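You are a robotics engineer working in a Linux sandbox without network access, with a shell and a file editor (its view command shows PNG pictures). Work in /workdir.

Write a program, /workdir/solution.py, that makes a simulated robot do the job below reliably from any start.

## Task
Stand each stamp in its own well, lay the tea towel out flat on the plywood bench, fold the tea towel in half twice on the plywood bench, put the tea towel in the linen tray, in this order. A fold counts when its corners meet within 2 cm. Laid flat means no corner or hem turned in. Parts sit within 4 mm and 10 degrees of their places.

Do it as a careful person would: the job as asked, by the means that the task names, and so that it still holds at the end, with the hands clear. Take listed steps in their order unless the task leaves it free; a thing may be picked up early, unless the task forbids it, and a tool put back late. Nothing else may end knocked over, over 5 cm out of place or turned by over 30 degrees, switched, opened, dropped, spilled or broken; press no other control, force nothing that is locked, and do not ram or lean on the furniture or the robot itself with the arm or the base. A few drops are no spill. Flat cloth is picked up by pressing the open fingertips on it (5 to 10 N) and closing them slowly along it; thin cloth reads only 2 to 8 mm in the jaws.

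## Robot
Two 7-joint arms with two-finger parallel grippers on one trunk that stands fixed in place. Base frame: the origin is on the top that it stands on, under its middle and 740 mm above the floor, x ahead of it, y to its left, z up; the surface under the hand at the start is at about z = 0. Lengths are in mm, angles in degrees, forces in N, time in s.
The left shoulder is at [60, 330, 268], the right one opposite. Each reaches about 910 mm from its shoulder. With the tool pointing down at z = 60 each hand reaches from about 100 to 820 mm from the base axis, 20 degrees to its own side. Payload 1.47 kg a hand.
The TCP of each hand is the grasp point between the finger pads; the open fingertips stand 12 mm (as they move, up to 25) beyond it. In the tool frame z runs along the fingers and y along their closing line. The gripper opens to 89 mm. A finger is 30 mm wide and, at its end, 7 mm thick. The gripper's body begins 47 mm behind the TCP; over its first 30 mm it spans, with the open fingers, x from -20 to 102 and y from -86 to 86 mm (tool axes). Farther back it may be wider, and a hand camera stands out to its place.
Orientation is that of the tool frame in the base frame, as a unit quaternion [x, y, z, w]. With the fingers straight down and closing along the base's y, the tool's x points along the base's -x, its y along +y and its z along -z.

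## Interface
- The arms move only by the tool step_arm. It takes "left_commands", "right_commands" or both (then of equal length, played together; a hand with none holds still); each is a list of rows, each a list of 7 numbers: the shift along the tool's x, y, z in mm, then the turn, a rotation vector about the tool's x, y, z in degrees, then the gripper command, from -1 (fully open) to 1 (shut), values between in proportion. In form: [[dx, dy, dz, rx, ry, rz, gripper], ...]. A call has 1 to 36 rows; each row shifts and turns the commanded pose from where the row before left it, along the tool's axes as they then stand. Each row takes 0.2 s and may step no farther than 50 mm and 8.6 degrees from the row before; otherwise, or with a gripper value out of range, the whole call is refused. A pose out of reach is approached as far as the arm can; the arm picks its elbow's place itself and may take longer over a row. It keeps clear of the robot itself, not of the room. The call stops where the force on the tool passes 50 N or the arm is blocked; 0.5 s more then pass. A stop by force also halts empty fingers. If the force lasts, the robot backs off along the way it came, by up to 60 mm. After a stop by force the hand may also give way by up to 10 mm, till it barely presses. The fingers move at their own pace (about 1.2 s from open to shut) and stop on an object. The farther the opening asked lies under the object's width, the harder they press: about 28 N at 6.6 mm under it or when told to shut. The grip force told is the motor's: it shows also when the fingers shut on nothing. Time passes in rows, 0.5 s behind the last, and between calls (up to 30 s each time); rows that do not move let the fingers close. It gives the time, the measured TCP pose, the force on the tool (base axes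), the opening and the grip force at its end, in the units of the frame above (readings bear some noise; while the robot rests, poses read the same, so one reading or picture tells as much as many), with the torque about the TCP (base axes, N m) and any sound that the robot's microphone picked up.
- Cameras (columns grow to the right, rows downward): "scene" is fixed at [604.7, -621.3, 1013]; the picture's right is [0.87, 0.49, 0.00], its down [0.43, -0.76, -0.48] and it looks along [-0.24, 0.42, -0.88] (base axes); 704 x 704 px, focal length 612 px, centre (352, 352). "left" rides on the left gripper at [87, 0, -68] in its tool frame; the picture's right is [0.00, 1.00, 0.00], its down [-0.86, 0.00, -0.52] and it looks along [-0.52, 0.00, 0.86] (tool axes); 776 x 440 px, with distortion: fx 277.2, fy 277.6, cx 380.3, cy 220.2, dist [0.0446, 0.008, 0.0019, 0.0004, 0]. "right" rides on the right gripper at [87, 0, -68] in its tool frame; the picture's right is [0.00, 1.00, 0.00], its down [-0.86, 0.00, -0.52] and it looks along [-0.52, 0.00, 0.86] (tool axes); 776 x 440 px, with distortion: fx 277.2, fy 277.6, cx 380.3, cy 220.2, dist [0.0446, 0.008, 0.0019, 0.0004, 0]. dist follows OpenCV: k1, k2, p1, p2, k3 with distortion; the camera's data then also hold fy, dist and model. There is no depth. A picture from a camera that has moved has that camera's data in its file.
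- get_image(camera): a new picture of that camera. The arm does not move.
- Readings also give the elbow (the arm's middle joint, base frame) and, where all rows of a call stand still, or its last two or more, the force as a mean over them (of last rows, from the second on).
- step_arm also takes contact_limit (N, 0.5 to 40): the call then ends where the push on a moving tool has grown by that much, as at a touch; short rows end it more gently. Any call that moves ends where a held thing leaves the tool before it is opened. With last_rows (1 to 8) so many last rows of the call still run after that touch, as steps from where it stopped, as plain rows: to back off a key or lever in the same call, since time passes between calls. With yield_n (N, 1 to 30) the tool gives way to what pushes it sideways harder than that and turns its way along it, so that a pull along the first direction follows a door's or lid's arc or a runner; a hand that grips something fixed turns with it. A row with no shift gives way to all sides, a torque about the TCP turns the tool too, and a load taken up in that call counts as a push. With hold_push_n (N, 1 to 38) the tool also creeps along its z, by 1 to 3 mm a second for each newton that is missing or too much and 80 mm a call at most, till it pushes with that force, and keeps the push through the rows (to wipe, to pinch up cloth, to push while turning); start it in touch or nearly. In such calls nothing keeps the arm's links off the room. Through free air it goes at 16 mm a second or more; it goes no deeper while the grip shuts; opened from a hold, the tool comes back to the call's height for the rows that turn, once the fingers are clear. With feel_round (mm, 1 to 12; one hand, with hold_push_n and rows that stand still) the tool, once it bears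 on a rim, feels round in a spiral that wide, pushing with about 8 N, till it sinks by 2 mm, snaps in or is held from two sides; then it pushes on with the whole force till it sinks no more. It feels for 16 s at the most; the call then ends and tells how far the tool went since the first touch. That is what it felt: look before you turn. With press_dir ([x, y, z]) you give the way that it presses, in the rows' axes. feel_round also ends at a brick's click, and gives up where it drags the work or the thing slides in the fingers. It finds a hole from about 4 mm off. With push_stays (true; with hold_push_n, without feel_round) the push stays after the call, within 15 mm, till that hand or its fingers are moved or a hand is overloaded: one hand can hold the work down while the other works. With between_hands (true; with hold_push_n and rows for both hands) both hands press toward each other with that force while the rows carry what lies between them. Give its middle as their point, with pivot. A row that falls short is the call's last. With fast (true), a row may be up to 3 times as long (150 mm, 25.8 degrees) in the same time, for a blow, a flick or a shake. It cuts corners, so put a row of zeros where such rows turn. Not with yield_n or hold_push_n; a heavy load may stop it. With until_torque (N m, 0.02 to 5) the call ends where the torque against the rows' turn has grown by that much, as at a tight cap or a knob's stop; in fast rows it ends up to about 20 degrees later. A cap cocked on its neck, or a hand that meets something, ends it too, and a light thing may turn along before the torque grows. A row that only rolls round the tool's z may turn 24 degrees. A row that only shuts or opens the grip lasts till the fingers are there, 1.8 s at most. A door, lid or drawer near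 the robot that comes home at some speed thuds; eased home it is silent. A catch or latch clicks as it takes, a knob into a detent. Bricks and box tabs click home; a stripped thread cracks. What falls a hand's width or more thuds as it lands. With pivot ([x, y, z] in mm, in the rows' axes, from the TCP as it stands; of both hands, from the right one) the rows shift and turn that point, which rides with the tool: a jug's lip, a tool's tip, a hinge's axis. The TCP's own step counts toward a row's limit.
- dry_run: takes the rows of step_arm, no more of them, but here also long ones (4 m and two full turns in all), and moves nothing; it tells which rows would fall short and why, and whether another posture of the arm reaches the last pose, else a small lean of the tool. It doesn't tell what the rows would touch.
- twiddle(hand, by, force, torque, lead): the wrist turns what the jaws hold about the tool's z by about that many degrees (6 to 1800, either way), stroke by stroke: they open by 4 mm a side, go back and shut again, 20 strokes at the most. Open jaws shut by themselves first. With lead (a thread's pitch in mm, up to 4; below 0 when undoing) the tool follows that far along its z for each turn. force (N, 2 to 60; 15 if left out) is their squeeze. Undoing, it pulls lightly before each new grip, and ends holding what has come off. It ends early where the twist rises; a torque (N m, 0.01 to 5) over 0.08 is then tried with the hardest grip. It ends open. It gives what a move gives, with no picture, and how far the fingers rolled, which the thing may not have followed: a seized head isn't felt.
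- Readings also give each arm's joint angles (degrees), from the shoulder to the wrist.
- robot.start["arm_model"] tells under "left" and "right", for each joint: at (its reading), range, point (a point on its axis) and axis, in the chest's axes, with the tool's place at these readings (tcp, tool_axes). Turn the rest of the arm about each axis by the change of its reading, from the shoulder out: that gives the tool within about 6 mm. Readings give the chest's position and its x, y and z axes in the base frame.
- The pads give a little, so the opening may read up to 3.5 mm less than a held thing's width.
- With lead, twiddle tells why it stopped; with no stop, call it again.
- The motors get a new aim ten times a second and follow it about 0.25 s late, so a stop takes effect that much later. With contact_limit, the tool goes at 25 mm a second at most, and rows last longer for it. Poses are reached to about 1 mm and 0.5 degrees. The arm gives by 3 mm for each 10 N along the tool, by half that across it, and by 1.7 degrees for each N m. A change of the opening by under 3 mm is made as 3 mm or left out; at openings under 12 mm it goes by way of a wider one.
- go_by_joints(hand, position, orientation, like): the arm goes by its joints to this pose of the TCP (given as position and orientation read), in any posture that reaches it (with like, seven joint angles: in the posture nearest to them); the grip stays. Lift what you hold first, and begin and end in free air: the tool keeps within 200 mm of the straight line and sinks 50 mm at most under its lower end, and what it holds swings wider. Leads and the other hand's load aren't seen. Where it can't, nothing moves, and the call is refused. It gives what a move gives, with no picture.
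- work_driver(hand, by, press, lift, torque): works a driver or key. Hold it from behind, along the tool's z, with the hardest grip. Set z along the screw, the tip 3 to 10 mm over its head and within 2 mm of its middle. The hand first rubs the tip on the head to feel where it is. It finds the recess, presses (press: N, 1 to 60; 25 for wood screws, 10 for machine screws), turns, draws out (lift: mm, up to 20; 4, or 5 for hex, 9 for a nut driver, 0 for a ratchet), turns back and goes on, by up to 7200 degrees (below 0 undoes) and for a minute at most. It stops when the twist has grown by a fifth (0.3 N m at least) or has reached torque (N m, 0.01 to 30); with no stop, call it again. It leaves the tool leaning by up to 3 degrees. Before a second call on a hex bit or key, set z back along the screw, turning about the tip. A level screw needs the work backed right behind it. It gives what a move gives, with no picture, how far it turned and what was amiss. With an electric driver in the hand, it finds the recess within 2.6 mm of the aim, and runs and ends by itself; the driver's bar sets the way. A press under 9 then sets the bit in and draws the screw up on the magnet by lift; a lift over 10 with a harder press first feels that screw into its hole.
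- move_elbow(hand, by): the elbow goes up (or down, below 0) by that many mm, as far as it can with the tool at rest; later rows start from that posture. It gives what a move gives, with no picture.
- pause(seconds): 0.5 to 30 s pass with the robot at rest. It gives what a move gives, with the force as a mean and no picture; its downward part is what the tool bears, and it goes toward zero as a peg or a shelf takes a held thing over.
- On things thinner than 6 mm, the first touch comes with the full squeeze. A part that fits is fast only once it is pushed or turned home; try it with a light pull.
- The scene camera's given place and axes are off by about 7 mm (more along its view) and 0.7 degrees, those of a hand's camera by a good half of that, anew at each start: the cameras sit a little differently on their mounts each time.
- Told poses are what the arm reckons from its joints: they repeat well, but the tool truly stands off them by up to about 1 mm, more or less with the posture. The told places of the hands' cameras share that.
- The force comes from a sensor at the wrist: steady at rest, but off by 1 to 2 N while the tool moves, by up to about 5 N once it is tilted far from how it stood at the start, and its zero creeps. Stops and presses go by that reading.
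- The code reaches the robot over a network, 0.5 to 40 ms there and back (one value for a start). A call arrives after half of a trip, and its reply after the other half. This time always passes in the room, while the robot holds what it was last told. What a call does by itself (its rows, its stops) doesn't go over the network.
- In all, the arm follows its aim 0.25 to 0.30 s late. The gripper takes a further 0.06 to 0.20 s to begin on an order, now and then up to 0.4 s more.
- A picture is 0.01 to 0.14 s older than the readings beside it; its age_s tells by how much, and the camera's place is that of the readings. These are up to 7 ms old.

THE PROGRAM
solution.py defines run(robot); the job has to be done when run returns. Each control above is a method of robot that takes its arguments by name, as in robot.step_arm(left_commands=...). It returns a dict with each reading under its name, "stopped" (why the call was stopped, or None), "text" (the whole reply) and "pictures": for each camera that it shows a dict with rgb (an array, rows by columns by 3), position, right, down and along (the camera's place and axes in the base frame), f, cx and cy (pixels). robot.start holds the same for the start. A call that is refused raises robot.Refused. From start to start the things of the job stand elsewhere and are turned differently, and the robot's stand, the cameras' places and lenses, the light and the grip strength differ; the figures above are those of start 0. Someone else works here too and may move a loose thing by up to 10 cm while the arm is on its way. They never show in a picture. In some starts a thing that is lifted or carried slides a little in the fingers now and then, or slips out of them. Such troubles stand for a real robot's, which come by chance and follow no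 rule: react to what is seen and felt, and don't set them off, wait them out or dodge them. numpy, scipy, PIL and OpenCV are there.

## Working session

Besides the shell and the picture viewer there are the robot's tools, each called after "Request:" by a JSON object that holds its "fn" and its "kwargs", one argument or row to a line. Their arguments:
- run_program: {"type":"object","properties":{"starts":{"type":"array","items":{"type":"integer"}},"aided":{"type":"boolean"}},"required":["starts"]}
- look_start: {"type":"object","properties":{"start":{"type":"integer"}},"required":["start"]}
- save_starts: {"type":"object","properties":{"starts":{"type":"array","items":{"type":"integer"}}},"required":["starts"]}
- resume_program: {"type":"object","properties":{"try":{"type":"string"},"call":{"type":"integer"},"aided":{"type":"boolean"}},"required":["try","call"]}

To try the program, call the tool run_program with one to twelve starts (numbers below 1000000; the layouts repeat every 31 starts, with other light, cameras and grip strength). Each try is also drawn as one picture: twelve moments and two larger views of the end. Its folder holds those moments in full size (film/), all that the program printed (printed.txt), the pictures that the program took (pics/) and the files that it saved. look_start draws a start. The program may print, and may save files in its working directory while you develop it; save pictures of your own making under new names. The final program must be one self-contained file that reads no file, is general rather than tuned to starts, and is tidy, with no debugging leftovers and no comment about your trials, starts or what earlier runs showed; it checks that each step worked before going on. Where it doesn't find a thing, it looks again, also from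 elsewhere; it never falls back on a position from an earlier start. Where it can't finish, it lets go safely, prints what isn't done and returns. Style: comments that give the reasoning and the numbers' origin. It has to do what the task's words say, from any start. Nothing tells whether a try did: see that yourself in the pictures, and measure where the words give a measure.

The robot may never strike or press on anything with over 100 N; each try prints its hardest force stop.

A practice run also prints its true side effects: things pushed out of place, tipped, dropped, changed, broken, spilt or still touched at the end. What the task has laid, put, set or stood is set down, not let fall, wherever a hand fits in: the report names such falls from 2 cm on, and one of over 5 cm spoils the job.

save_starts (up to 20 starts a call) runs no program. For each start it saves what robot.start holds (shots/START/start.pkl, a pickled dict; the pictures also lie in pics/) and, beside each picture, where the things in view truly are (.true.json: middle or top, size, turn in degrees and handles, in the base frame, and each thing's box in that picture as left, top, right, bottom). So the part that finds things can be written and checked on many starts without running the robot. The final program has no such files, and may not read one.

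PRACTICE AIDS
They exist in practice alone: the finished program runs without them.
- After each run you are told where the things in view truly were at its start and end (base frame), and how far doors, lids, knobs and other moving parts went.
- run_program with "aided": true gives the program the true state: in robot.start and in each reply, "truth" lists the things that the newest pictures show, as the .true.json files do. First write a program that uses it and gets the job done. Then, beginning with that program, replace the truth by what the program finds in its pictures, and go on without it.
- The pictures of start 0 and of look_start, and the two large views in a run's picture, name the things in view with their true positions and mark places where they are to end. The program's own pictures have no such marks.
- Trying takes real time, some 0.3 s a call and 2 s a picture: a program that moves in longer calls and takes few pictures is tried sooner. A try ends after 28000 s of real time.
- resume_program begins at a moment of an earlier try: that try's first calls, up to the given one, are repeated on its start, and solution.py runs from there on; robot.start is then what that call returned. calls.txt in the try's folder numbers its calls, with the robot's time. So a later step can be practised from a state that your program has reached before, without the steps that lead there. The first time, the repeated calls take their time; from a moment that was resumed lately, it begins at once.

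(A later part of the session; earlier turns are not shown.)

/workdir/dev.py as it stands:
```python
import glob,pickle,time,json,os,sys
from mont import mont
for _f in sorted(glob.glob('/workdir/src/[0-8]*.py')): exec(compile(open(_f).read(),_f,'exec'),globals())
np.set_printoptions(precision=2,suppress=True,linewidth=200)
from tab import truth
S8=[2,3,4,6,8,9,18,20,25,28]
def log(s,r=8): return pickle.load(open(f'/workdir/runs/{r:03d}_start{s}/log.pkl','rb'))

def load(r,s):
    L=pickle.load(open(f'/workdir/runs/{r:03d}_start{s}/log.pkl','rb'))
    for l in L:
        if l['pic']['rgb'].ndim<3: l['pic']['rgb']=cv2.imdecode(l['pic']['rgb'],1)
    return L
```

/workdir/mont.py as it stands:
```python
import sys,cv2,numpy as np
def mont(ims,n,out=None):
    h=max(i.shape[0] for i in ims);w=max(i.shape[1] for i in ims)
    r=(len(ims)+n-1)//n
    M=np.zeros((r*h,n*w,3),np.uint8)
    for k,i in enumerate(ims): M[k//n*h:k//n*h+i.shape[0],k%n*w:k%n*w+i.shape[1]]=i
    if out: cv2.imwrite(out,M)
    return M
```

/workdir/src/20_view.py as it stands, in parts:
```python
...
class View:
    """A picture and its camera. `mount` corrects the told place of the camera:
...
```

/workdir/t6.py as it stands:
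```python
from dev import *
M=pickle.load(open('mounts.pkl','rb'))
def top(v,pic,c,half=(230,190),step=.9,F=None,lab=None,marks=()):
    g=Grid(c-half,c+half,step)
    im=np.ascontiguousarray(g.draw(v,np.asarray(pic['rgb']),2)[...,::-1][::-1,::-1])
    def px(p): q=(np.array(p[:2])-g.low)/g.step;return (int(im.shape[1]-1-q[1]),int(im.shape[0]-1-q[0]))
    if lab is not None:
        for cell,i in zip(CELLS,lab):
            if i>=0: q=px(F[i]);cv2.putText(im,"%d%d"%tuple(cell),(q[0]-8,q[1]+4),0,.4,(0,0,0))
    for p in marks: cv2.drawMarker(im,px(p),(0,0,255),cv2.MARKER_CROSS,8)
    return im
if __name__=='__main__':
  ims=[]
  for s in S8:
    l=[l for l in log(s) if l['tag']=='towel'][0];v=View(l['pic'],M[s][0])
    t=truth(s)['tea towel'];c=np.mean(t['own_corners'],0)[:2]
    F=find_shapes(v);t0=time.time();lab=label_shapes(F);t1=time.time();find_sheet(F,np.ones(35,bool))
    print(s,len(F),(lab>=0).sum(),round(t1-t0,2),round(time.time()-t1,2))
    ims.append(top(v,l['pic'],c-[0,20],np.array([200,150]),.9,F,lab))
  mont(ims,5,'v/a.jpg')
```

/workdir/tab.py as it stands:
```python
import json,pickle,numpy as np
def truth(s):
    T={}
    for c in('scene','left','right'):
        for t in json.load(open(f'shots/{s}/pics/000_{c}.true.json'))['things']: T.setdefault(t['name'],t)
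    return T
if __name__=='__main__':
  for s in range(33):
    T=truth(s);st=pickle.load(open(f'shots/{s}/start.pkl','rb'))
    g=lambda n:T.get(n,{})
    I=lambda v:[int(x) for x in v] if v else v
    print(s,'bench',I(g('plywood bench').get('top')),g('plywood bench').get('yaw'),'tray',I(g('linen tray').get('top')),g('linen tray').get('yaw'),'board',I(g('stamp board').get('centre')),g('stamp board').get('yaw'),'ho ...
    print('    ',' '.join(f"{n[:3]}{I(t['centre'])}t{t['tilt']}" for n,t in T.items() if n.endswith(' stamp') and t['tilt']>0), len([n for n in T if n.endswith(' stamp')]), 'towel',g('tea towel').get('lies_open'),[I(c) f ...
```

Request:
{"fn": "run_program", "kwargs": {
  "starts": [3,6,9,18,2,4,8,25],
  "aided": true
}}

```text
start 3: the program ran to its end; ended at 38 s after 17 calls; force stops 0; side effects: none; picture: runs/011_start3/film.png
truly, at the start (base frame, mm): round stamp middle [543.0, 395.0, 13.0], turned 119.0 degrees; square stamp middle [479.0, 121.0, 35.0], turned -128.0 degrees; triangle stamp middle [526.0, 235.0, 35.0], turned 90.0 degrees; hexagon stamp middle [531.0, 115.0, 35.0], turned 90.0 degrees; oblong stamp middle [461.0, 240.0, 35.0], turned 90.0 degrees; oval stamp middle [461.0, 60.0, 30.0], turned 8.0 degrees; diamond stamp middle [531.0, 175.0, 35.0], turned 90.0 degrees; pentagon stamp middle [429.0, 297.0, 35.0], turned 86.0 degrees; tea towel middle [365.0, -165.0, 12.0], its own corners [[515.0, -147.0, 1.0], [467.0, -68.0, 33.0], [210.0, -130.0, 1.0], [255.0, -237.0, 1.0]], 40% lying open; plywood bench top [186.0, -140.0, 0.0], turned 90.0 degrees; linen tray top [370.0, -462.0, 4.0], turned 81.0 degrees; stamp holder middle [336.0, 205.0, 18.0], turned 90.0 degrees; stamp board middle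 [406.0, 205.0, 5.0], turned 90.0 degrees; linen tray middle [370.0, -462.0, 13.0], turned 81.0 degrees
truly, at the end (base frame, mm): round stamp middle [543.0, 395.0, 13.0], turned 119.0 degrees; square stamp middle [479.0, 121.0, 35.0], turned -128.0 degrees; triangle stamp middle [526.0, 235.0, 35.0], turned 90.0 degrees; hexagon stamp middle [531.0, 115.0, 35.0], turned 90.0 degrees; oblong stamp middle [461.0, 240.0, 35.0], turned 90.0 degrees; oval stamp middle [461.0, 60.0, 30.0], turned 8.0 degrees; diamond stamp middle [531.0, 175.0, 35.0], turned 90.0 degrees; pentagon stamp middle [429.0, 297.0, 35.0], turned 86.0 degrees; tea towel middle [365.0, -165.0, 12.0], its own corners [[515.0, -147.0, 1.0], [467.0, -68.0, 33.0], [210.0, -130.0, 1.0], [255.0, -237.0, 1.0]], 40% lying open; plywood bench top [186.0, -140.0, 0.0], turned 90.0 degrees; linen tray top [370.0, -462.0, 4.0], turned 81.0 degrees; linen tray middle [370.0, -462.0, 13.0], turned 81.0 degrees
S 0.4 52 [92, 116, 275, 264] | TROUBLE the left arm fell short

start 6: the program ran to its end; ended at 44 s after 18 calls; force stops 0; side effects: printed towel is still touched; picture: runs/011_start6/film.png
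truly, at the start (base frame, mm): round stamp middle [436.0, 328.0, 35.0], turned 8.0 degrees; square stamp middle [508.0, 74.0, 12.0], turned 13.0 degrees; triangle stamp middle [494.0, 277.0, 35.0], turned 169.0 degrees; hexagon stamp middle [449.0, 109.0, 29.0], turned 165.0 degrees; oblong stamp middle [378.0, 320.0, 35.0], turned 169.0 degrees; oval stamp middle [443.0, 171.0, 35.0], turned -57.0 degrees; diamond stamp middle [425.0, 234.0, 35.0], turned 69.0 degrees; pentagon stamp middle [382.0, 426.0, 11.0], turned -1.0 degrees; tea towel middle [262.0, -96.0, 11.0], its own corners [[412.0, -77.0, 1.0], [362.0, 6.0, 26.0], [111.0, -61.0, 1.0], [152.0, -169.0, 1.0]], 41% lying open; plywood bench top [136.0, -90.0, 0.0], turned 90.0 degrees; stamp board middle [356.0, 255.0, 5.0], turned 90.0 degrees; stamp holder middle [286.0, 255.0, 18.0], turned 90.0 degrees; linen tray middle [335.0, -369.0, 13.0], turned 84.0 degrees
truly, at the end (base frame, mm): round stamp middle [436.0, 328.0, 35.0], turned 8.0 degrees; square stamp middle [508.0, 74.0, 12.0], turned 13.0 degrees; triangle stamp middle [494.0, 277.0, 35.0], turned 169.0 degrees; hexagon stamp middle [449.0, 109.0, 29.0], turned 165.0 degrees; oblong stamp middle [378.0, 320.0, 35.0], turned 169.0 degrees; oval stamp middle [443.0, 171.0, 35.0], turned -57.0 degrees; diamond stamp middle [425.0, 234.0, 35.0], turned 69.0 degrees; pentagon stamp middle [382.0, 426.0, 11.0], turned -1.0 degrees; tea towel middle [262.0, -96.0, 11.0], its own corners [[412.0, -77.0, 1.0], [362.0, 6.0, 26.0], [111.0, -61.0, 1.0], [152.0, -169.0, 1.0]], 41% lying open; plywood bench top [136.0, -90.0, 0.0], turned 90.0 degrees; linen tray top [335.0, -369.0, 4.0], turned 84.0 degrees; linen tray middle [335.0, -369.0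, 13.0], turned 84.0 degrees; stamp board middle [356.0, 255.0, 5.0], turned 90.0 degrees; stamp holder middle [286.0, 255.0, 18.0], turned 90.0 degrees
S 0.41 54 [96, 115, 275, 259] | TROUBLE the right arm fell short

start 9: the program ran to its end; ended at 38 s after 17 calls; force stops 0; side effects: none; picture: runs/011_start9/film.png
truly, at the start (base frame, mm): round stamp middle [590.0, 367.0, 35.0], turned 135.0 degrees; square stamp middle [511.0, 225.0, 35.0], turned 90.0 degrees; triangle stamp middle [606.0, 278.0, 35.0], turned -65.0 degrees; hexagon stamp middle [481.0, 173.0, 35.0], turned 80.0 degrees; oblong stamp middle [518.0, 313.0, 35.0], turned -84.0 degrees; oval stamp middle [554.0, 70.0, 11.0], turned 82.0 degrees; diamond stamp middle [551.0, 194.0, 35.0], turned 1.0 degrees; pentagon stamp middle [502.0, 363.0, 35.0], turned 147.0 degrees; tea towel middle [456.0, -91.0, 13.0], its own corners [[609.0, -83.0, 1.0], [565.0, 1.0, 34.0], [303.0, -40.0, 1.0], [340.0, -151.0, 1.0]], 39% lying open; plywood bench top [236.0, -90.0, 0.0], turned 90.0 degrees; linen tray top [469.0, -347.0, 4.0], turned 98.0 degrees; stamp holder middle [386.0, 255.0, 18.0], turned 90.0 degrees; stamp board middle [456.0, 255.0, 5.0], turned 90.0 degrees; linen tray middle [469.0, -347.0, 13.0], turned 98.0 degrees
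truly, at the end (base frame, mm): round stamp middle [590.0, 367.0, 35.0], turned 135.0 degrees; square stamp middle [511.0, 225.0, 35.0], turned 90.0 degrees; triangle stamp middle [606.0, 278.0, 35.0], turned -65.0 degrees; hexagon stamp middle [481.0, 173.0, 35.0], turned 80.0 degrees; oblong stamp middle [518.0, 313.0, 35.0], turned -84.0 degrees; oval stamp middle [554.0, 70.0, 11.0], turned 82.0 degrees; diamond stamp middle [551.0, 194.0, 35.0], turned 1.0 degrees; pentagon stamp middle [502.0, 363.0, 35.0], turned 147.0 degrees; tea towel middle [456.0, -91.0, 13.0], its own corners [[609.0, -83.0, 1.0], [565.0, 1.0, 34.0], [303.0, -40.0, 1.0], [340.0, -151.0, 1.0]], 39% lying open; plywood bench top [236.0, -90.0, 0.0], turned 90.0 degrees; linen tray top [469.0, -347.0, 4.0], turned 98.0 degrees; linen tray middle [469.0, -347.0, 13.0], turned 98.0 degrees
S 0.39 56 [94, 117, 277, 265] | TROUBLE the left arm fell short

start 18: the program ran to its end; ended at 231 s after 110 calls; force stops 0; side effects: none; picture: runs/011_start18/film.png
truly, at the start (base frame, mm): round stamp middle [497.0, 478.0, 35.0], turned -24.0 degrees; square stamp middle [417.0, 257.0, 35.0], turned -81.0 degrees; triangle stamp middle [476.0, 385.0, 35.0], turned 90.0 degrees; hexagon stamp middle [497.0, 199.0, 26.0], turned 132.0 degrees; oblong stamp middle [406.0, 374.0, 35.0], turned 170.0 degrees; oval stamp middle [397.0, 210.0, 26.0], turned 91.0 degrees; diamond stamp middle [476.0, 287.0, 35.0], turned -119.0 degrees; pentagon stamp middle [409.0, 447.0, 35.0], turned 90.0 degrees; tea towel middle [305.0, -7.0, 13.0], its own corners [[455.0, -4.0, 1.0], [418.0, 79.0, 29.0], [155.0, 42.0, 1.0], [188.0, -67.0, 1.0]], 40% lying open; plywood bench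 top [136.0, 10.0, 0.0], turned 90.0 degrees; linen tray top [315.0, -377.0, 4.0], turned 101.0 degrees; stamp holder middle [286.0, 355.0, 18.0], turned 90.0 degrees; stamp board middle [356.0, 355.0, 5.0], turned 90.0 degrees
truly, at the end (base frame, mm): round stamp middle [497.0, 478.0, 35.0], turned -24.0 degrees; square stamp middle [417.0, 257.0, 35.0], turned -81.0 degrees; triangle stamp middle [476.0, 385.0, 35.0], turned 90.0 degrees; hexagon stamp middle [497.0, 199.0, 26.0], turned 132.0 degrees; oblong stamp middle [406.0, 374.0, 35.0], turned 170.0 degrees; oval stamp middle [397.0, 210.0, 26.0], turned 91.0 degrees; diamond stamp middle [476.0, 287.0, 35.0], turned -119.0 degrees; pentagon stamp middle [409.0, 447.0, 35.0], turned 90.0 degrees; tea towel middle [429.0, -47.0, 7.0], its own corners [[449.0, -50.0, 26.0], [467.0, -39.0, 13.0], [506.0, -124.0, 1.0], [478.0, -119.0, 13.0]], 24% lying open; plywood bench top [136.0, 10.0, 0.0], turned 90.0 degrees; linen tray top [315.0, -377.0, 4.0], turned 101.0 degrees; stamp holder middle [286.0, 355.0, 18.0], turned 90.0 degrees; stamp board middle [356.0, 355.0, 5.0], turned 90.0 degrees; linen tray middle [315.0, -377.0, 13.0], turned 101.0 degrees
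S 0.4 55 [90, 113, 274, 265] | C1 0.77 16 [237, 257, 298, 312] | C2 0.88 22 [373, 383, 302, 294] | C2 0.92 26 [369, 386, 312, 275] | F1 0.42 29 [49, 65, 304, 291] | F2 0.24 48 [34, 34, 81, 97] | TROUBLE stopped in row 4 (right hand): the held thing left the tool; the commanded pose is now the measured one

start 2: the program ran to its end; ended at 42 s after 18 calls; force stops 0; side effects: none; picture: runs/011_start2/film.png
truly, at the start (base frame, mm): round stamp middle [452.0, 418.0, 35.0], turned 136.0 degrees; square stamp middle [492.0, 161.0, 26.0], turned 165.0 degrees; triangle stamp middle [551.0, 374.0, 35.0], turned 43.0 degrees; hexagon stamp middle [541.0, 145.0, 26.0], turned -82.0 degrees; oblong stamp middle [519.0, 451.0, 30.0], turned -179.0 degrees; oval stamp middle [517.0, 235.0, 35.0], turned -99.0 degrees; diamond stamp middle [531.0, 275.0, 35.0], turned 90.0 degrees; pentagon stamp middle [434.0, 342.0, 35.0], turned -168.0 degrees; tea towel middle [335.0, -72.0, 12.0], its own corners [[482.0, -33.0, 2.0], [425.0, 42.0, 38.0], [177.0, -36.0, 1.0], [229.0, -141.0, 1.0]], 40% lying open; linen tray top [420.0, -326.0, 4.0], turned 81.0 degrees; stamp holder middle [336.0, 305.0, 18.0], turned 90.0 degrees; stamp board middle [406.0, 305.0, 5.0], turned 90.0 degrees; linen tray middle [420.0, -326.0, 13.0], turned 81.0 degrees
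truly, at the end (base frame, mm): round stamp middle [452.0, 418.0, 35.0], turned 136.0 degrees; square stamp middle [492.0, 161.0, 26.0], turned 165.0 degrees; triangle stamp middle [551.0, 374.0, 35.0], turned 43.0 degrees; hexagon stamp middle [541.0, 145.0, 26.0], turned -82.0 degrees; oblong stamp middle [519.0, 451.0, 30.0], turned -179.0 degrees; oval stamp middle [517.0, 235.0, 35.0], turned -99.0 degrees; diamond stamp middle [531.0, 275.0, 35.0], turned 90.0 degrees; pentagon stamp middle [434.0, 342.0, 35.0], turned -168.0 degrees; tea towel middle [335.0, -72.0, 12.0], its own corners [[482.0, -33.0, 2.0], [425.0, 42.0, 38.0], [177.0, -36.0, 1.0], [229.0, -141.0, 1.0]], 40% lying open; plywood bench top [186.0, -40.0, 0.0], turned 90.0 degrees; linen tray top [420.0, -326.0, 4.0], turned 81.0 degrees; linen tray middle [420.0, -326.0, 13.0], turned 81.0 degrees; stamp holder middle [336.0, 305.0, 18.0], turned 90.0 degrees; stamp board middle [406.0, 305.0, 5.0], turned 90.0 degrees
S 0.4 48 [94, 117, 275, 259] | TROUBLE stopped in row 13 (right hand): the arm was blocked; the commanded pose is now the measured one

start 4: the program ran to its end; ended at 52 s after 24 calls; force stops 0; side effects: printed towel is still touched; picture: runs/011_start4/film.png
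truly, at the start (base frame, mm): round stamp middle [511.0, 290.0, 35.0], turned -172.0 degrees; square stamp middle [475.0, 225.0, 35.0], turned -134.0 degrees; triangle stamp middle [611.0, 285.0, 35.0], turned 0.0 degrees; hexagon stamp middle [581.0, 165.0, 35.0], turned 90.0 degrees; oblong stamp middle [576.0, 424.0, 9.0], turned 109.0 degrees; oval stamp middle [491.0, 145.0, 35.0], turned 1.0 degrees; diamond stamp middle [581.0, 225.0, 35.0], turned 90.0 degrees; pentagon stamp middle [504.0, 429.0, 11.0], turned -5.0 degrees; tea towel middle [433.0, -143.0, 12.0], its own corners [[590.0, -165.0, 1.0], [557.0, -67.0, 30.0], [296.0, -74.0, 1.0], [307.0, -183.0, 1.0]], 41% lying open; plywood bench top [236.0, -90.0, 0.0], turned 90.0 degrees; linen tray top [439.0, -366.0, 4.0], turned 86.0 degrees; stamp holder middle [386.0, 255.0, 18.0], turned 90.0 degrees; stamp board middle [456.0, 255.0, 5.0], turned 90.0 degrees; linen tray middle [439.0, -366.0, 13.0], turned 86.0 degrees
truly, at the end (base frame, mm): round stamp middle [511.0, 290.0, 35.0], turned -172.0 degrees; square stamp middle [475.0, 225.0, 35.0], turned -134.0 degrees; triangle stamp middle [611.0, 285.0, 35.0], turned 0.0 degrees; hexagon stamp middle [581.0, 165.0, 35.0], turned 90.0 degrees; oblong stamp middle [576.0, 424.0, 9.0], turned 109.0 degrees; oval stamp middle [491.0, 145.0, 35.0], turned 1.0 degrees; diamond stamp middle [581.0, 225.0, 35.0], turned 90.0 degrees; pentagon stamp middle [504.0, 429.0, 11.0], turned -5.0 degrees; tea towel middle [556.0, -63.0, 234.0], its own corners [[592.0, 12.0, 1.0], [565.0, 75.0, 342.0], [549.0, -159.0, 384.0], [540.0, -207.0, 58.0]], 10% lying open; plywood bench top [236.0, -90.0, 0.0], turned 90.0 degrees; linen tray top [439.0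, -366.0, 4.0], turned 86.0 degrees
S 0.41 57 [103, 109, 283, 261] | TROUBLE the right arm fell short

start 8: the program ran to its end; ended at 41 s after 18 calls; force stops 0; side effects: none; picture: runs/011_start8/film.png
truly, at the start (base frame, mm): round stamp middle [611.0, 365.0, 35.0], turned -166.0 degrees; square stamp middle [464.0, 81.0, 12.0], turned -112.0 degrees; triangle stamp middle [576.0, 285.0, 35.0], turned 90.0 degrees; hexagon stamp middle [576.0, 64.0, 13.0], turned 7.0 degrees; oblong stamp middle [483.0, 310.0, 35.0], turned -138.0 degrees; oval stamp middle [471.0, 227.0, 35.0], turned -178.0 degrees; diamond stamp middle [581.0, 225.0, 35.0], turned 90.0 degrees; pentagon stamp middle [511.0, 379.0, 35.0], turned 45.0 degrees; tea towel middle [384.0, -147.0, 12.0], its own corners [[541.0, -156.0, 1.0], [500.0, -64.0, 38.0], [234.0, -76.0, 1.0], [263.0, -193.0, 1.0]], 40% lying open; plywood bench top [236.0, -90.0, 0.0], turned 90.0 degrees; linen tray top [418.0, -377.0, 4.0], turned 67.0 degrees; stamp holder middle [386.0, 255.0, 18.0], turned 90.0 degrees; stamp board middle [456.0, 255.0, 5.0], turned 90.0 degrees
truly, at the end (base frame, mm): round stamp middle [611.0, 365.0, 35.0], turned -166.0 degrees; square stamp middle [464.0, 81.0, 12.0], turned -112.0 degrees; triangle stamp middle [576.0, 285.0, 35.0], turned 90.0 degrees; hexagon stamp middle [576.0, 64.0, 13.0], turned 7.0 degrees; oblong stamp middle [483.0, 310.0, 35.0], turned -138.0 degrees; oval stamp middle [471.0, 227.0, 35.0], turned -178.0 degrees; diamond stamp middle [581.0, 225.0, 35.0], turned 90.0 degrees; pentagon stamp middle [511.0, 379.0, 35.0], turned 45.0 degrees; tea towel middle [384.0, -147.0, 12.0], its own corners [[541.0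, -156.0, 1.0], [500.0, -64.0, 38.0], [234.0, -76.0, 1.0], [263.0, -193.0, 1.0]], 40% lying open; plywood bench top [236.0, -90.0, 0.0], turned 90.0 degrees; linen tray top [418.0, -377.0, 4.0], turned 67.0 degrees; linen tray middle [418.0, -377.0, 13.0], turned 67.0 degrees; stamp holder middle [386.0, 255.0, 18.0], turned 90.0 degrees; stamp board middle [456.0, 255.0, 5.0], turned 90.0 degrees
S 0.4 47 [100, 120, 280, 266] | TROUBLE stopped in row 12 (right hand): the arm was blocked (forearm on something outside); the commanded pose is now the measured one

start 25: the program ran to its end; ended at 56 s after 24 calls; force stops 0; side effects: printed towel is still touched; picture: runs/011_start25/film.png
truly, at the start (base frame, mm): round stamp middle [552.0, 282.0, 35.0], turned 27.0 degrees; square stamp middle [461.0, 175.0, 35.0], turned 90.0 degrees; triangle stamp middle [520.0, 188.0, 35.0], turned 162.0 degrees; hexagon stamp middle [531.0, 115.0, 35.0], turned 90.0 degrees; oblong stamp middle [561.0, 347.0, 26.0], turned 112.0 degrees; oval stamp middle [433.0, 130.0, 35.0], turned 91.0 degrees; diamond stamp middle [482.0, 50.0, 26.0], turned -167.0 degrees; pentagon stamp middle [479.0, 262.0, 35.0], turned -171.0 degrees; tea towel middle [385.0, -206.0, 16.0], its own corners [[531.0, -247.0, 1.0], [514.0, -160.0, 19.0], [242.0, -110.0, 1.0], [264.0, -241.0, 22.0]], 39% lying open; plywood bench top [186.0, -140.0, 0.0], turned 90.0 degrees; linen tray top [397.0, -365.0, 4.0], turned 81.0 degrees; stamp holder middle [336.0, 205.0, 18.0], turned 90.0 degrees; stamp board middle [406.0, 205.0, 5.0], turned 90.0 degrees; linen tray middle [397.0, -365.0, 13.0], turned 81.0 degrees
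truly, at the end (base frame, mm): square stamp middle [461.0, 175.0, 35.0], turned 90.0 degrees; hexagon stamp middle [531.0, 115.0, 35.0], turned 90.0 degrees; oval stamp middle [433.0, 130.0, 35.0], turned 91.0 degrees; diamond stamp middle [482.0, 50.0, 26.0], turned -167.0 degrees; pentagon stamp middle [479.0, 262.0, 35.0], turned -171.0 degrees; tea towel middle [509.0, -103.0, 227.0], its own corners [[587.0, -42.0, 7.0], [474.0, -14.0, 357.0], [448.0, -201.0, 347.0], [453.0, -206.0, 34.0]], 11% lying open; plywood bench top [186.0, -140.0, 0.0], turned 90.0 degrees; linen tray top [397.0, -365.0, 4.0], turned 81.0 degrees; linen tray middle [397.0, -365.0, 13.0], turned 81.0 degrees
S 0.39 49 [88, 132, 267, 276] | TROUBLE the right arm fell short
```

```bash
cd /workdir && for s in 3 6 9 2 4 8 25; do echo == $s; grep -v "pic\|TRUTH" runs/011_start$s/notes.txt | tail -2 | cut -c1-260; done; echo; grep TRUTH runs/011_start18/notes.txt | uniq | cut -c9-150; grep flat runs/011_start18/notes.txt
cat > vw.py <<'E'
# vw.py run start [tags...] : montage of the logged pictures
from dev import *
from t6 import top
def tile(l,W=388):
    v=View(l['pic'],l.get('mount',np.zeros(6)))
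    if 'top' in l:
        t=l['truth'].get('tea towel');im=top(v,l['pic'],np.array(l['top']),np.array([250,200]),400/W*1.0,marks=t['own_corners'] if t else ())
    else:
        im=np.ascontiguousarray(l['pic']['rgb'][...,::-1])
        if l['cam']!='scene': im=np.ascontiguousarray(im[:,168:608])
        im=cv2.resize(im,(W,W),interpolation=cv2.INTER_AREA)
    cv2.putText(im,f"{l.get('tag')} {l['cam'][0]}",(3,14),0,.5,(255,0,0));return im
if __name__=='__main__':
    r=int(sys.argv[1]);tags=sys.argv[4:];n=int(sys.argv[3]);ims=[]
    for s in sys.argv[2].split(','):
        for l in load(r,int(s)):
            if l.get('tag') and (not tags or l['tag'] in tags or l['tag']+l['cam'][0] in tags):
                im=tile(l,min(388,1600//n));cv2.putText(im,s,(3,30),0,.5,(255,0,0));ims.append(im)
    mont(ims,n,'v/a.jpg')
E
python3 vw.py 11 18 5 C1 C2 F1 F2
```

```text
== 3
     t 34.4 #13 l[ 400.  -124.8  350.   -90.    16.    -0.    89. ] w89.0 F[-0.2  0.   0. ] 
     t 37.6 #15 l[ 490.8 -194.1  273.6 -154.2    3.6    0.2   45. ] w51.8 F[ 0.1 -0.1  0. ] 
== 6
     t 38.8 #15 l[ 410.3 -143.3  250.3 -172.4   -0.1   -0.    45. ] w45.2 F[ 0.2 -0.1  0. ] 
     t 43.6 #16 r[ 162.6 -176.5   49.1 -172.2   -0.2    0.2   45. ] w45.2 F[ 0.3  0.1 -0.3] l[ 409.9 -143.9   40.3 -172.4   -0.2   -0.1   45. ] w45.2 F[0.1 0.2 0.5] 
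== 9
     t 34.4 #13 l[ 400.  -125.   350.2  -90.    16.    -0.    89. ] w88.8 F[0.2 0.2 0.3] 
     t 37.5 #15 l[ 550.7 -139.7  276.5 -155.3    4.5   -0.2   45. ] w55.1 F[0.  0.  0.2] 
== 2
     t 37.5 #15 l[ 319.2  -24.1  250.2 -186.4    0.     0.    45. ] w45.2 F[ 0.   0.1 -0.1] 
     t 41.6 #16 r[ 221.   -87.9  211.3 -259.2    0.3    0.8   45. ] w44.8 F[-0.2  0.2 -0.1] l[ 319.6  -23.8  186.  -186.4    0.     0.1   45. ] w45.2 F[ 0.  -0.1  0. ] stopped in row 13 (right hand): the arm was blocked; the commanded pose is now the measured 
== 4
     t 47.6 #19 r[ 319.1  -39.9   27.3 -290.4    0.1   -0.1    0. ] w3.6 F[ 0.9 -0.4  5.1] l[ 450.   -92.9   26.7 -200.4    0.4    0.5    0. ] w9.6 F[-1.8 -0.6  7.5] 
     t 52.3 #22 r[ 517.3 -142.   405.1 -195.6   -0.4   -0.1    0. ] w3.3 F[-0.3  0.2 -0.4] l[ 549.5  -17.6  400.6 -108.8    0.4   -0.1    0. ] w9.6 F[-0.5  1.3  0.3] 
== 8
     t 37.8 #15 l[ 390.8  -93.2  250.2 -197.2    0.    -0.1   45. ] w45.2 F[ 0.2 -0.2  0.3] 
     t 41.1 #16 r[ 275.  -161.9  234.4 -255.2    0.4    0.7   45. ] w51.1 F[ 0.3 -0.3  0.2] l[ 390.2  -92.8  194.2 -197.2    0.2   -0.3   45. ] w45.2 F[0.3 0.1 0.2] stopped in row 12 (right hand): the arm was blocked (forearm on something outside); the command
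== 25
     t 51.5 #19 r[ 274.7  -87.6   27.3 -293.9   -0.1   -0.2    0. ] w6.3 F[ 1.9 -0.6  7.2] l[ 401.7 -148.4   26.5 -203.9    0.     0.1    0. ] w3.3 F[-2.8  1.6  8.9] 
     t 55.6 #22 r[ 439.4 -174.6  386.6 -220.7   -0.2    0.2    0. ] w5.3 F[ 0.2  0.  -0.2] l[ 520.6  -78.   383.1 -133.3    0.3    0.2    0. ] w2.6 F[-0.2 -0.2 -0.1] 

S (0.4, 55.0, [[455, -4, 1], [418, 79, 29], [155, 42, 1], [188, -67, 1]])
pinched (0.38, 54.0, [[461, -27, 1], [424, 63, 17], [155, 42, 1], [198, -71, 1]])
hang (0.06, 349.0, [[550, 166, 256], [555, 142, 18], [546, -163, 3], [540, -136, 263]])
laid (0.74, 32.0, [[260, 165, 8], [496, 144, 1], [509, -167, 2], [255, -131, 2]])
open (0.77, 16.0, [[259, 167, 11], [495, 145, 1], [509, -167, 2], [254, -131, 2]])
C1 (0.77, 16.0, [[259, 167, 11], [495, 145, 1], [509, -167, 2], [254, -131, 2]])
pinched (0.71, 18.0, [[277, 165, 10], [482, 142, 1], [494, -166, 1], [273, -135, 2]])
hang (0.1, 385.0, [[141, 173, 3], [111, 149, 355], [117, -162, 362], [125, -121, 1]])
laid (0.84, 23.0, [[148, 183, 1], [500, 146, 1], [500, -159, 1], [139, -119, 1]])
open (0.88, 22.0, [[148, 183, 1], [519, 138, 1], [521, -156, 1], [139, -119, 1]])
C2 (0.88, 22.0, [[148, 183, 1], [519, 138, 1], [521, -156, 1], [139, -119, 1]])
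pinched (0.83, 28.0, [[152, 189, 1], [497, 137, 1], [510, -146, 1], [158, -112, 1]])
hang (0.1, 393.0, [[87, 180, 1], [103, 139, 366], [116, -156, 357], [111, -124, 1]])
laid (0.89, 30.0, [[109, 184, 1], [484, 140, 2], [496, -138, 1], [103, -128, 3]])
open (0.9, 27.0, [[109, 184, 1], [468, 142, 1], [490, -131, 1], [104, -128, 3]])
C2 (0.92, 26.0, [[109, 184, 1], [476, 144, 1], [490, -131, 1], [104, -128, 3]])
pinched (0.87, 28.0, [[122, 182, 1], [470, 144, 1], [489, -143, 2], [126, -130, 1]])
mid (0.51, 137.0, [[345, 173, 91], [470, 144, 1], [489, -143, 2], [325, -139, 109]])
over (0.43, 29.0, [[428, 170, 4], [462, 146, 1], [490, -142, 1], [433, -142, 5]])
open (0.43, 29.0, [[418, 166, 6], [464, 147, 1], [493, -142, 1], [432, -137, 7]])
F1 (0.42, 29.0, [[418, 166, 6], [464, 147, 1], [497, -143, 1], [432, -138, 7]])
pinched (0.4, 31.0, [[436, 158, 1], [467, 139, 1], [504, -128, 3], [429, -121, 8]])
pinched (0.4, 31.0, [[436, 159, 1], [467, 139, 1], [504, -128, 3], [429, -121, 8]])
mid (0.25, 98.0, [[425, 32, 65], [464, 18, 60], [506, -122, 1], [434, -119, 8]])
over (0.23, 36.0, [[424, -37, 14], [465, -44, 8], [504, -129, 1], [464, -124, 23]])
open (0.24, 36.0, [[427, -30, 15], [463, -25, 12], [505, -125, 1], [471, -119, 21]])
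F2 (0.24, 48.0, [[430, -50, 26], [462, -38, 24], [505, -125, 1], [471, -120, 18]])
pinched (0.23, 27.0, [[454, -45, 23], [467, -38, 9], [502, -122, 1], [473, -118, 11]])
trouble (0.24, 28.0, [[449, -50, 26], [467, -39, 13], [506, -124, 1], [478, -119, 13]])
flat [ 9.  10.2 11.6 13.3 15.6] [326.3   7.3] -2.1443881462962757 -1
```

View /workdir/v/a.jpg

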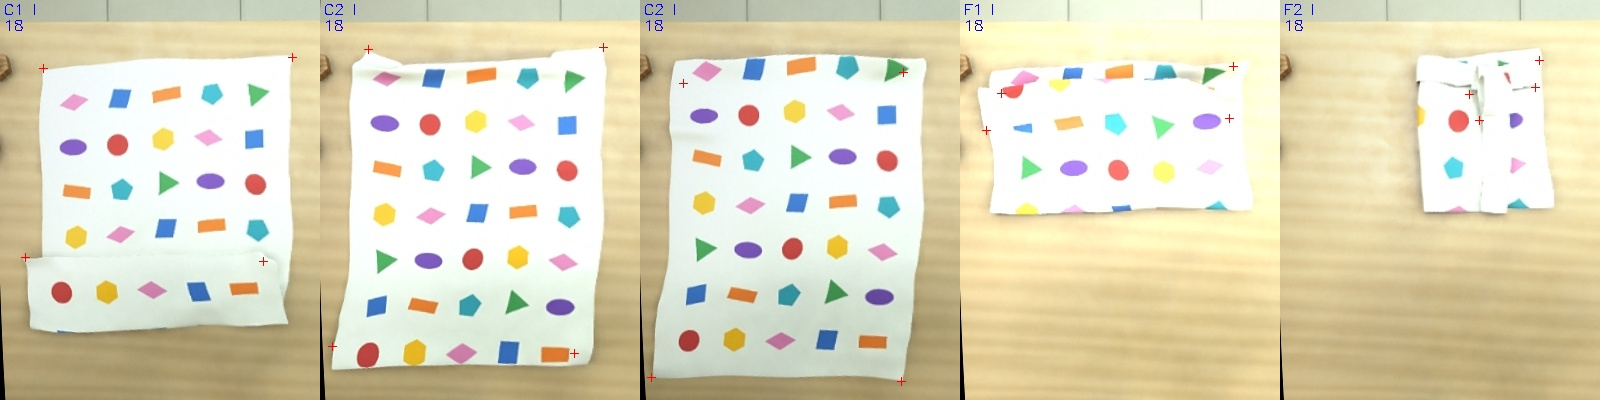

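```bash
cd /workdir && python3 vw.py 11 18 5 pinchedl laid open overl mid; grep -n "w[0-9]" runs/011_start18/notes.txt | sed -n 22,36p | cut -c1-210
```

```text
42:     t 80.1 #34 r[ 474.1 -133.2   38.3  -88.1    0.     0.    50. ] w49.9 F[ 0.3 -0.1 -0.2] l[466.  119.9  38.4 -88.1   0.   -0.1  50. ] w50.8 F[ 0.  -0.2  0.6] 
43:     t 81.2 #35 r[ 474.2 -133.3   26.3  -88.1    0.     0.    50. ] w49.9 F[0. 0. 0.] l[466.2 119.6  26.5 -88.1  -0.   -0.1  50. ] w50.8 F[-0.2 -0.1  0.7] 
44:     t 82.9 #36 r[ 476.  -133.3   24.4  -88.2   -0.2   -0.    50. ] w51.3 F[-1.9 -1.1  9.5] l[467.7 119.4  24.4 -88.1  -0.2  -0.   50. ] w49.7 F[-1.1  0.1  8.6] 
45:     t 88.5 #37 r[ 476.7 -133.4   26.7  -88.5    0.1    0.4    0. ] w3.2 F[-1.  -0.6  8.7] l[467.4 119.   26.4 -88.2  -0.1   0.2   0. ] w2.8 F[-0.7  0.5  6.3] 
50:     t 93.8 #40 r[ 104.2 -126.8  395.2  -89.9    0.    -0.1    0. ] w2.8 F[ 0.1  0.  -0.4] l[104.  126.5 395.1 -90.   -0.   -0.1   0. ] w2.8 F[-0.2 -0.3  0. ] 
53:     t 100.3 #42 r[ 484.6 -126.6   29.7  -89.9    0.    -0.1    0. ] w2.8 F[-0.1  0.7  0.7] l[484.8 126.8  30.  -90.    0.1  -0.    0. ] w2.8 F[-0.3 -0.6  0.8] 
56:     t 102.2 #44 r[ 484.4 -126.9   28.9  -89.8    0.    -0.1   60. ] w60.5 F[0. 0. 0.] l[484.7 127.1  29.6 -90.1   0.1  -0.   60. ] w59.6 F[0.1 0.1 0.4] 
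59:     t 105.1 #46 r[ 484.2 -127.   149.4  -89.8    0.    -0.2   60. ] w60.5 F[ 0.   0.1 -0.1] l[484.6 127.2 149.7 -90.1   0.1  -0.   60. ] w59.6 F[-0.2 -0.1  0.3] 
60:     t 108.3 #47 l[484.6 127.3 149.8 -90.1   0.1  -0.   60. ] w59.6 F[-0.1 -0.2  0.4] r[ 339.9 -429.8  399.9 -180.1   -0.     0.1   89. ] w88.8 F[ 0.   0.  -0.2] 
61:     t 110.5 #48 l[332.  -45.  349.9 -90.   16.   -0.1  89. ] w88.3 F[ 0.  -0.1 -0.1] 
64:     t 113.0 #50 l[495.7 127.3 249.9 -91.2  -0.   -0.   45. ] w44.9 F[0.  0.  0.3] 
65:     t 116.8 #51 r[ 489.9 -128.1   38.   -91.2   -0.    -0.1   50. ] w49.9 F[ 0.1  0.  -0.2] l[495.7 127.4  38.2 -91.2  -0.   -0.   50. ] w50.8 F[0.1 0.1 0.5] 
66:     t 117.8 #52 r[ 490.2 -128.3   26.2  -91.2   -0.    -0.1   50. ] w49.9 F[-0.2  0.3 -0.1] l[495.7 127.3  26.4 -91.2  -0.   -0.   50. ] w50.8 F[-0.1  0.   0.4] 
67:     t 119.5 #53 r[ 491.3 -128.2   24.3  -91.3   -0.2    0.    50. ] w50.8 F[-1.1 -0.5  7.1] l[495.9 126.6  24.3 -91.1   0.2  -0.1  50. ] w49.7 F[-1.7  0.7  8. ] 
68:     t 125.1 #54 r[ 491.2 -127.2   26.5  -91.1   -0.1    0.4    0. ] w2.8 F[-0.6  1.2  7.2] l[496.7 125.6  26.4 -91.5   0.    0.    0. ] w3.7 F[-1.2 -1.1  6.3] 
```

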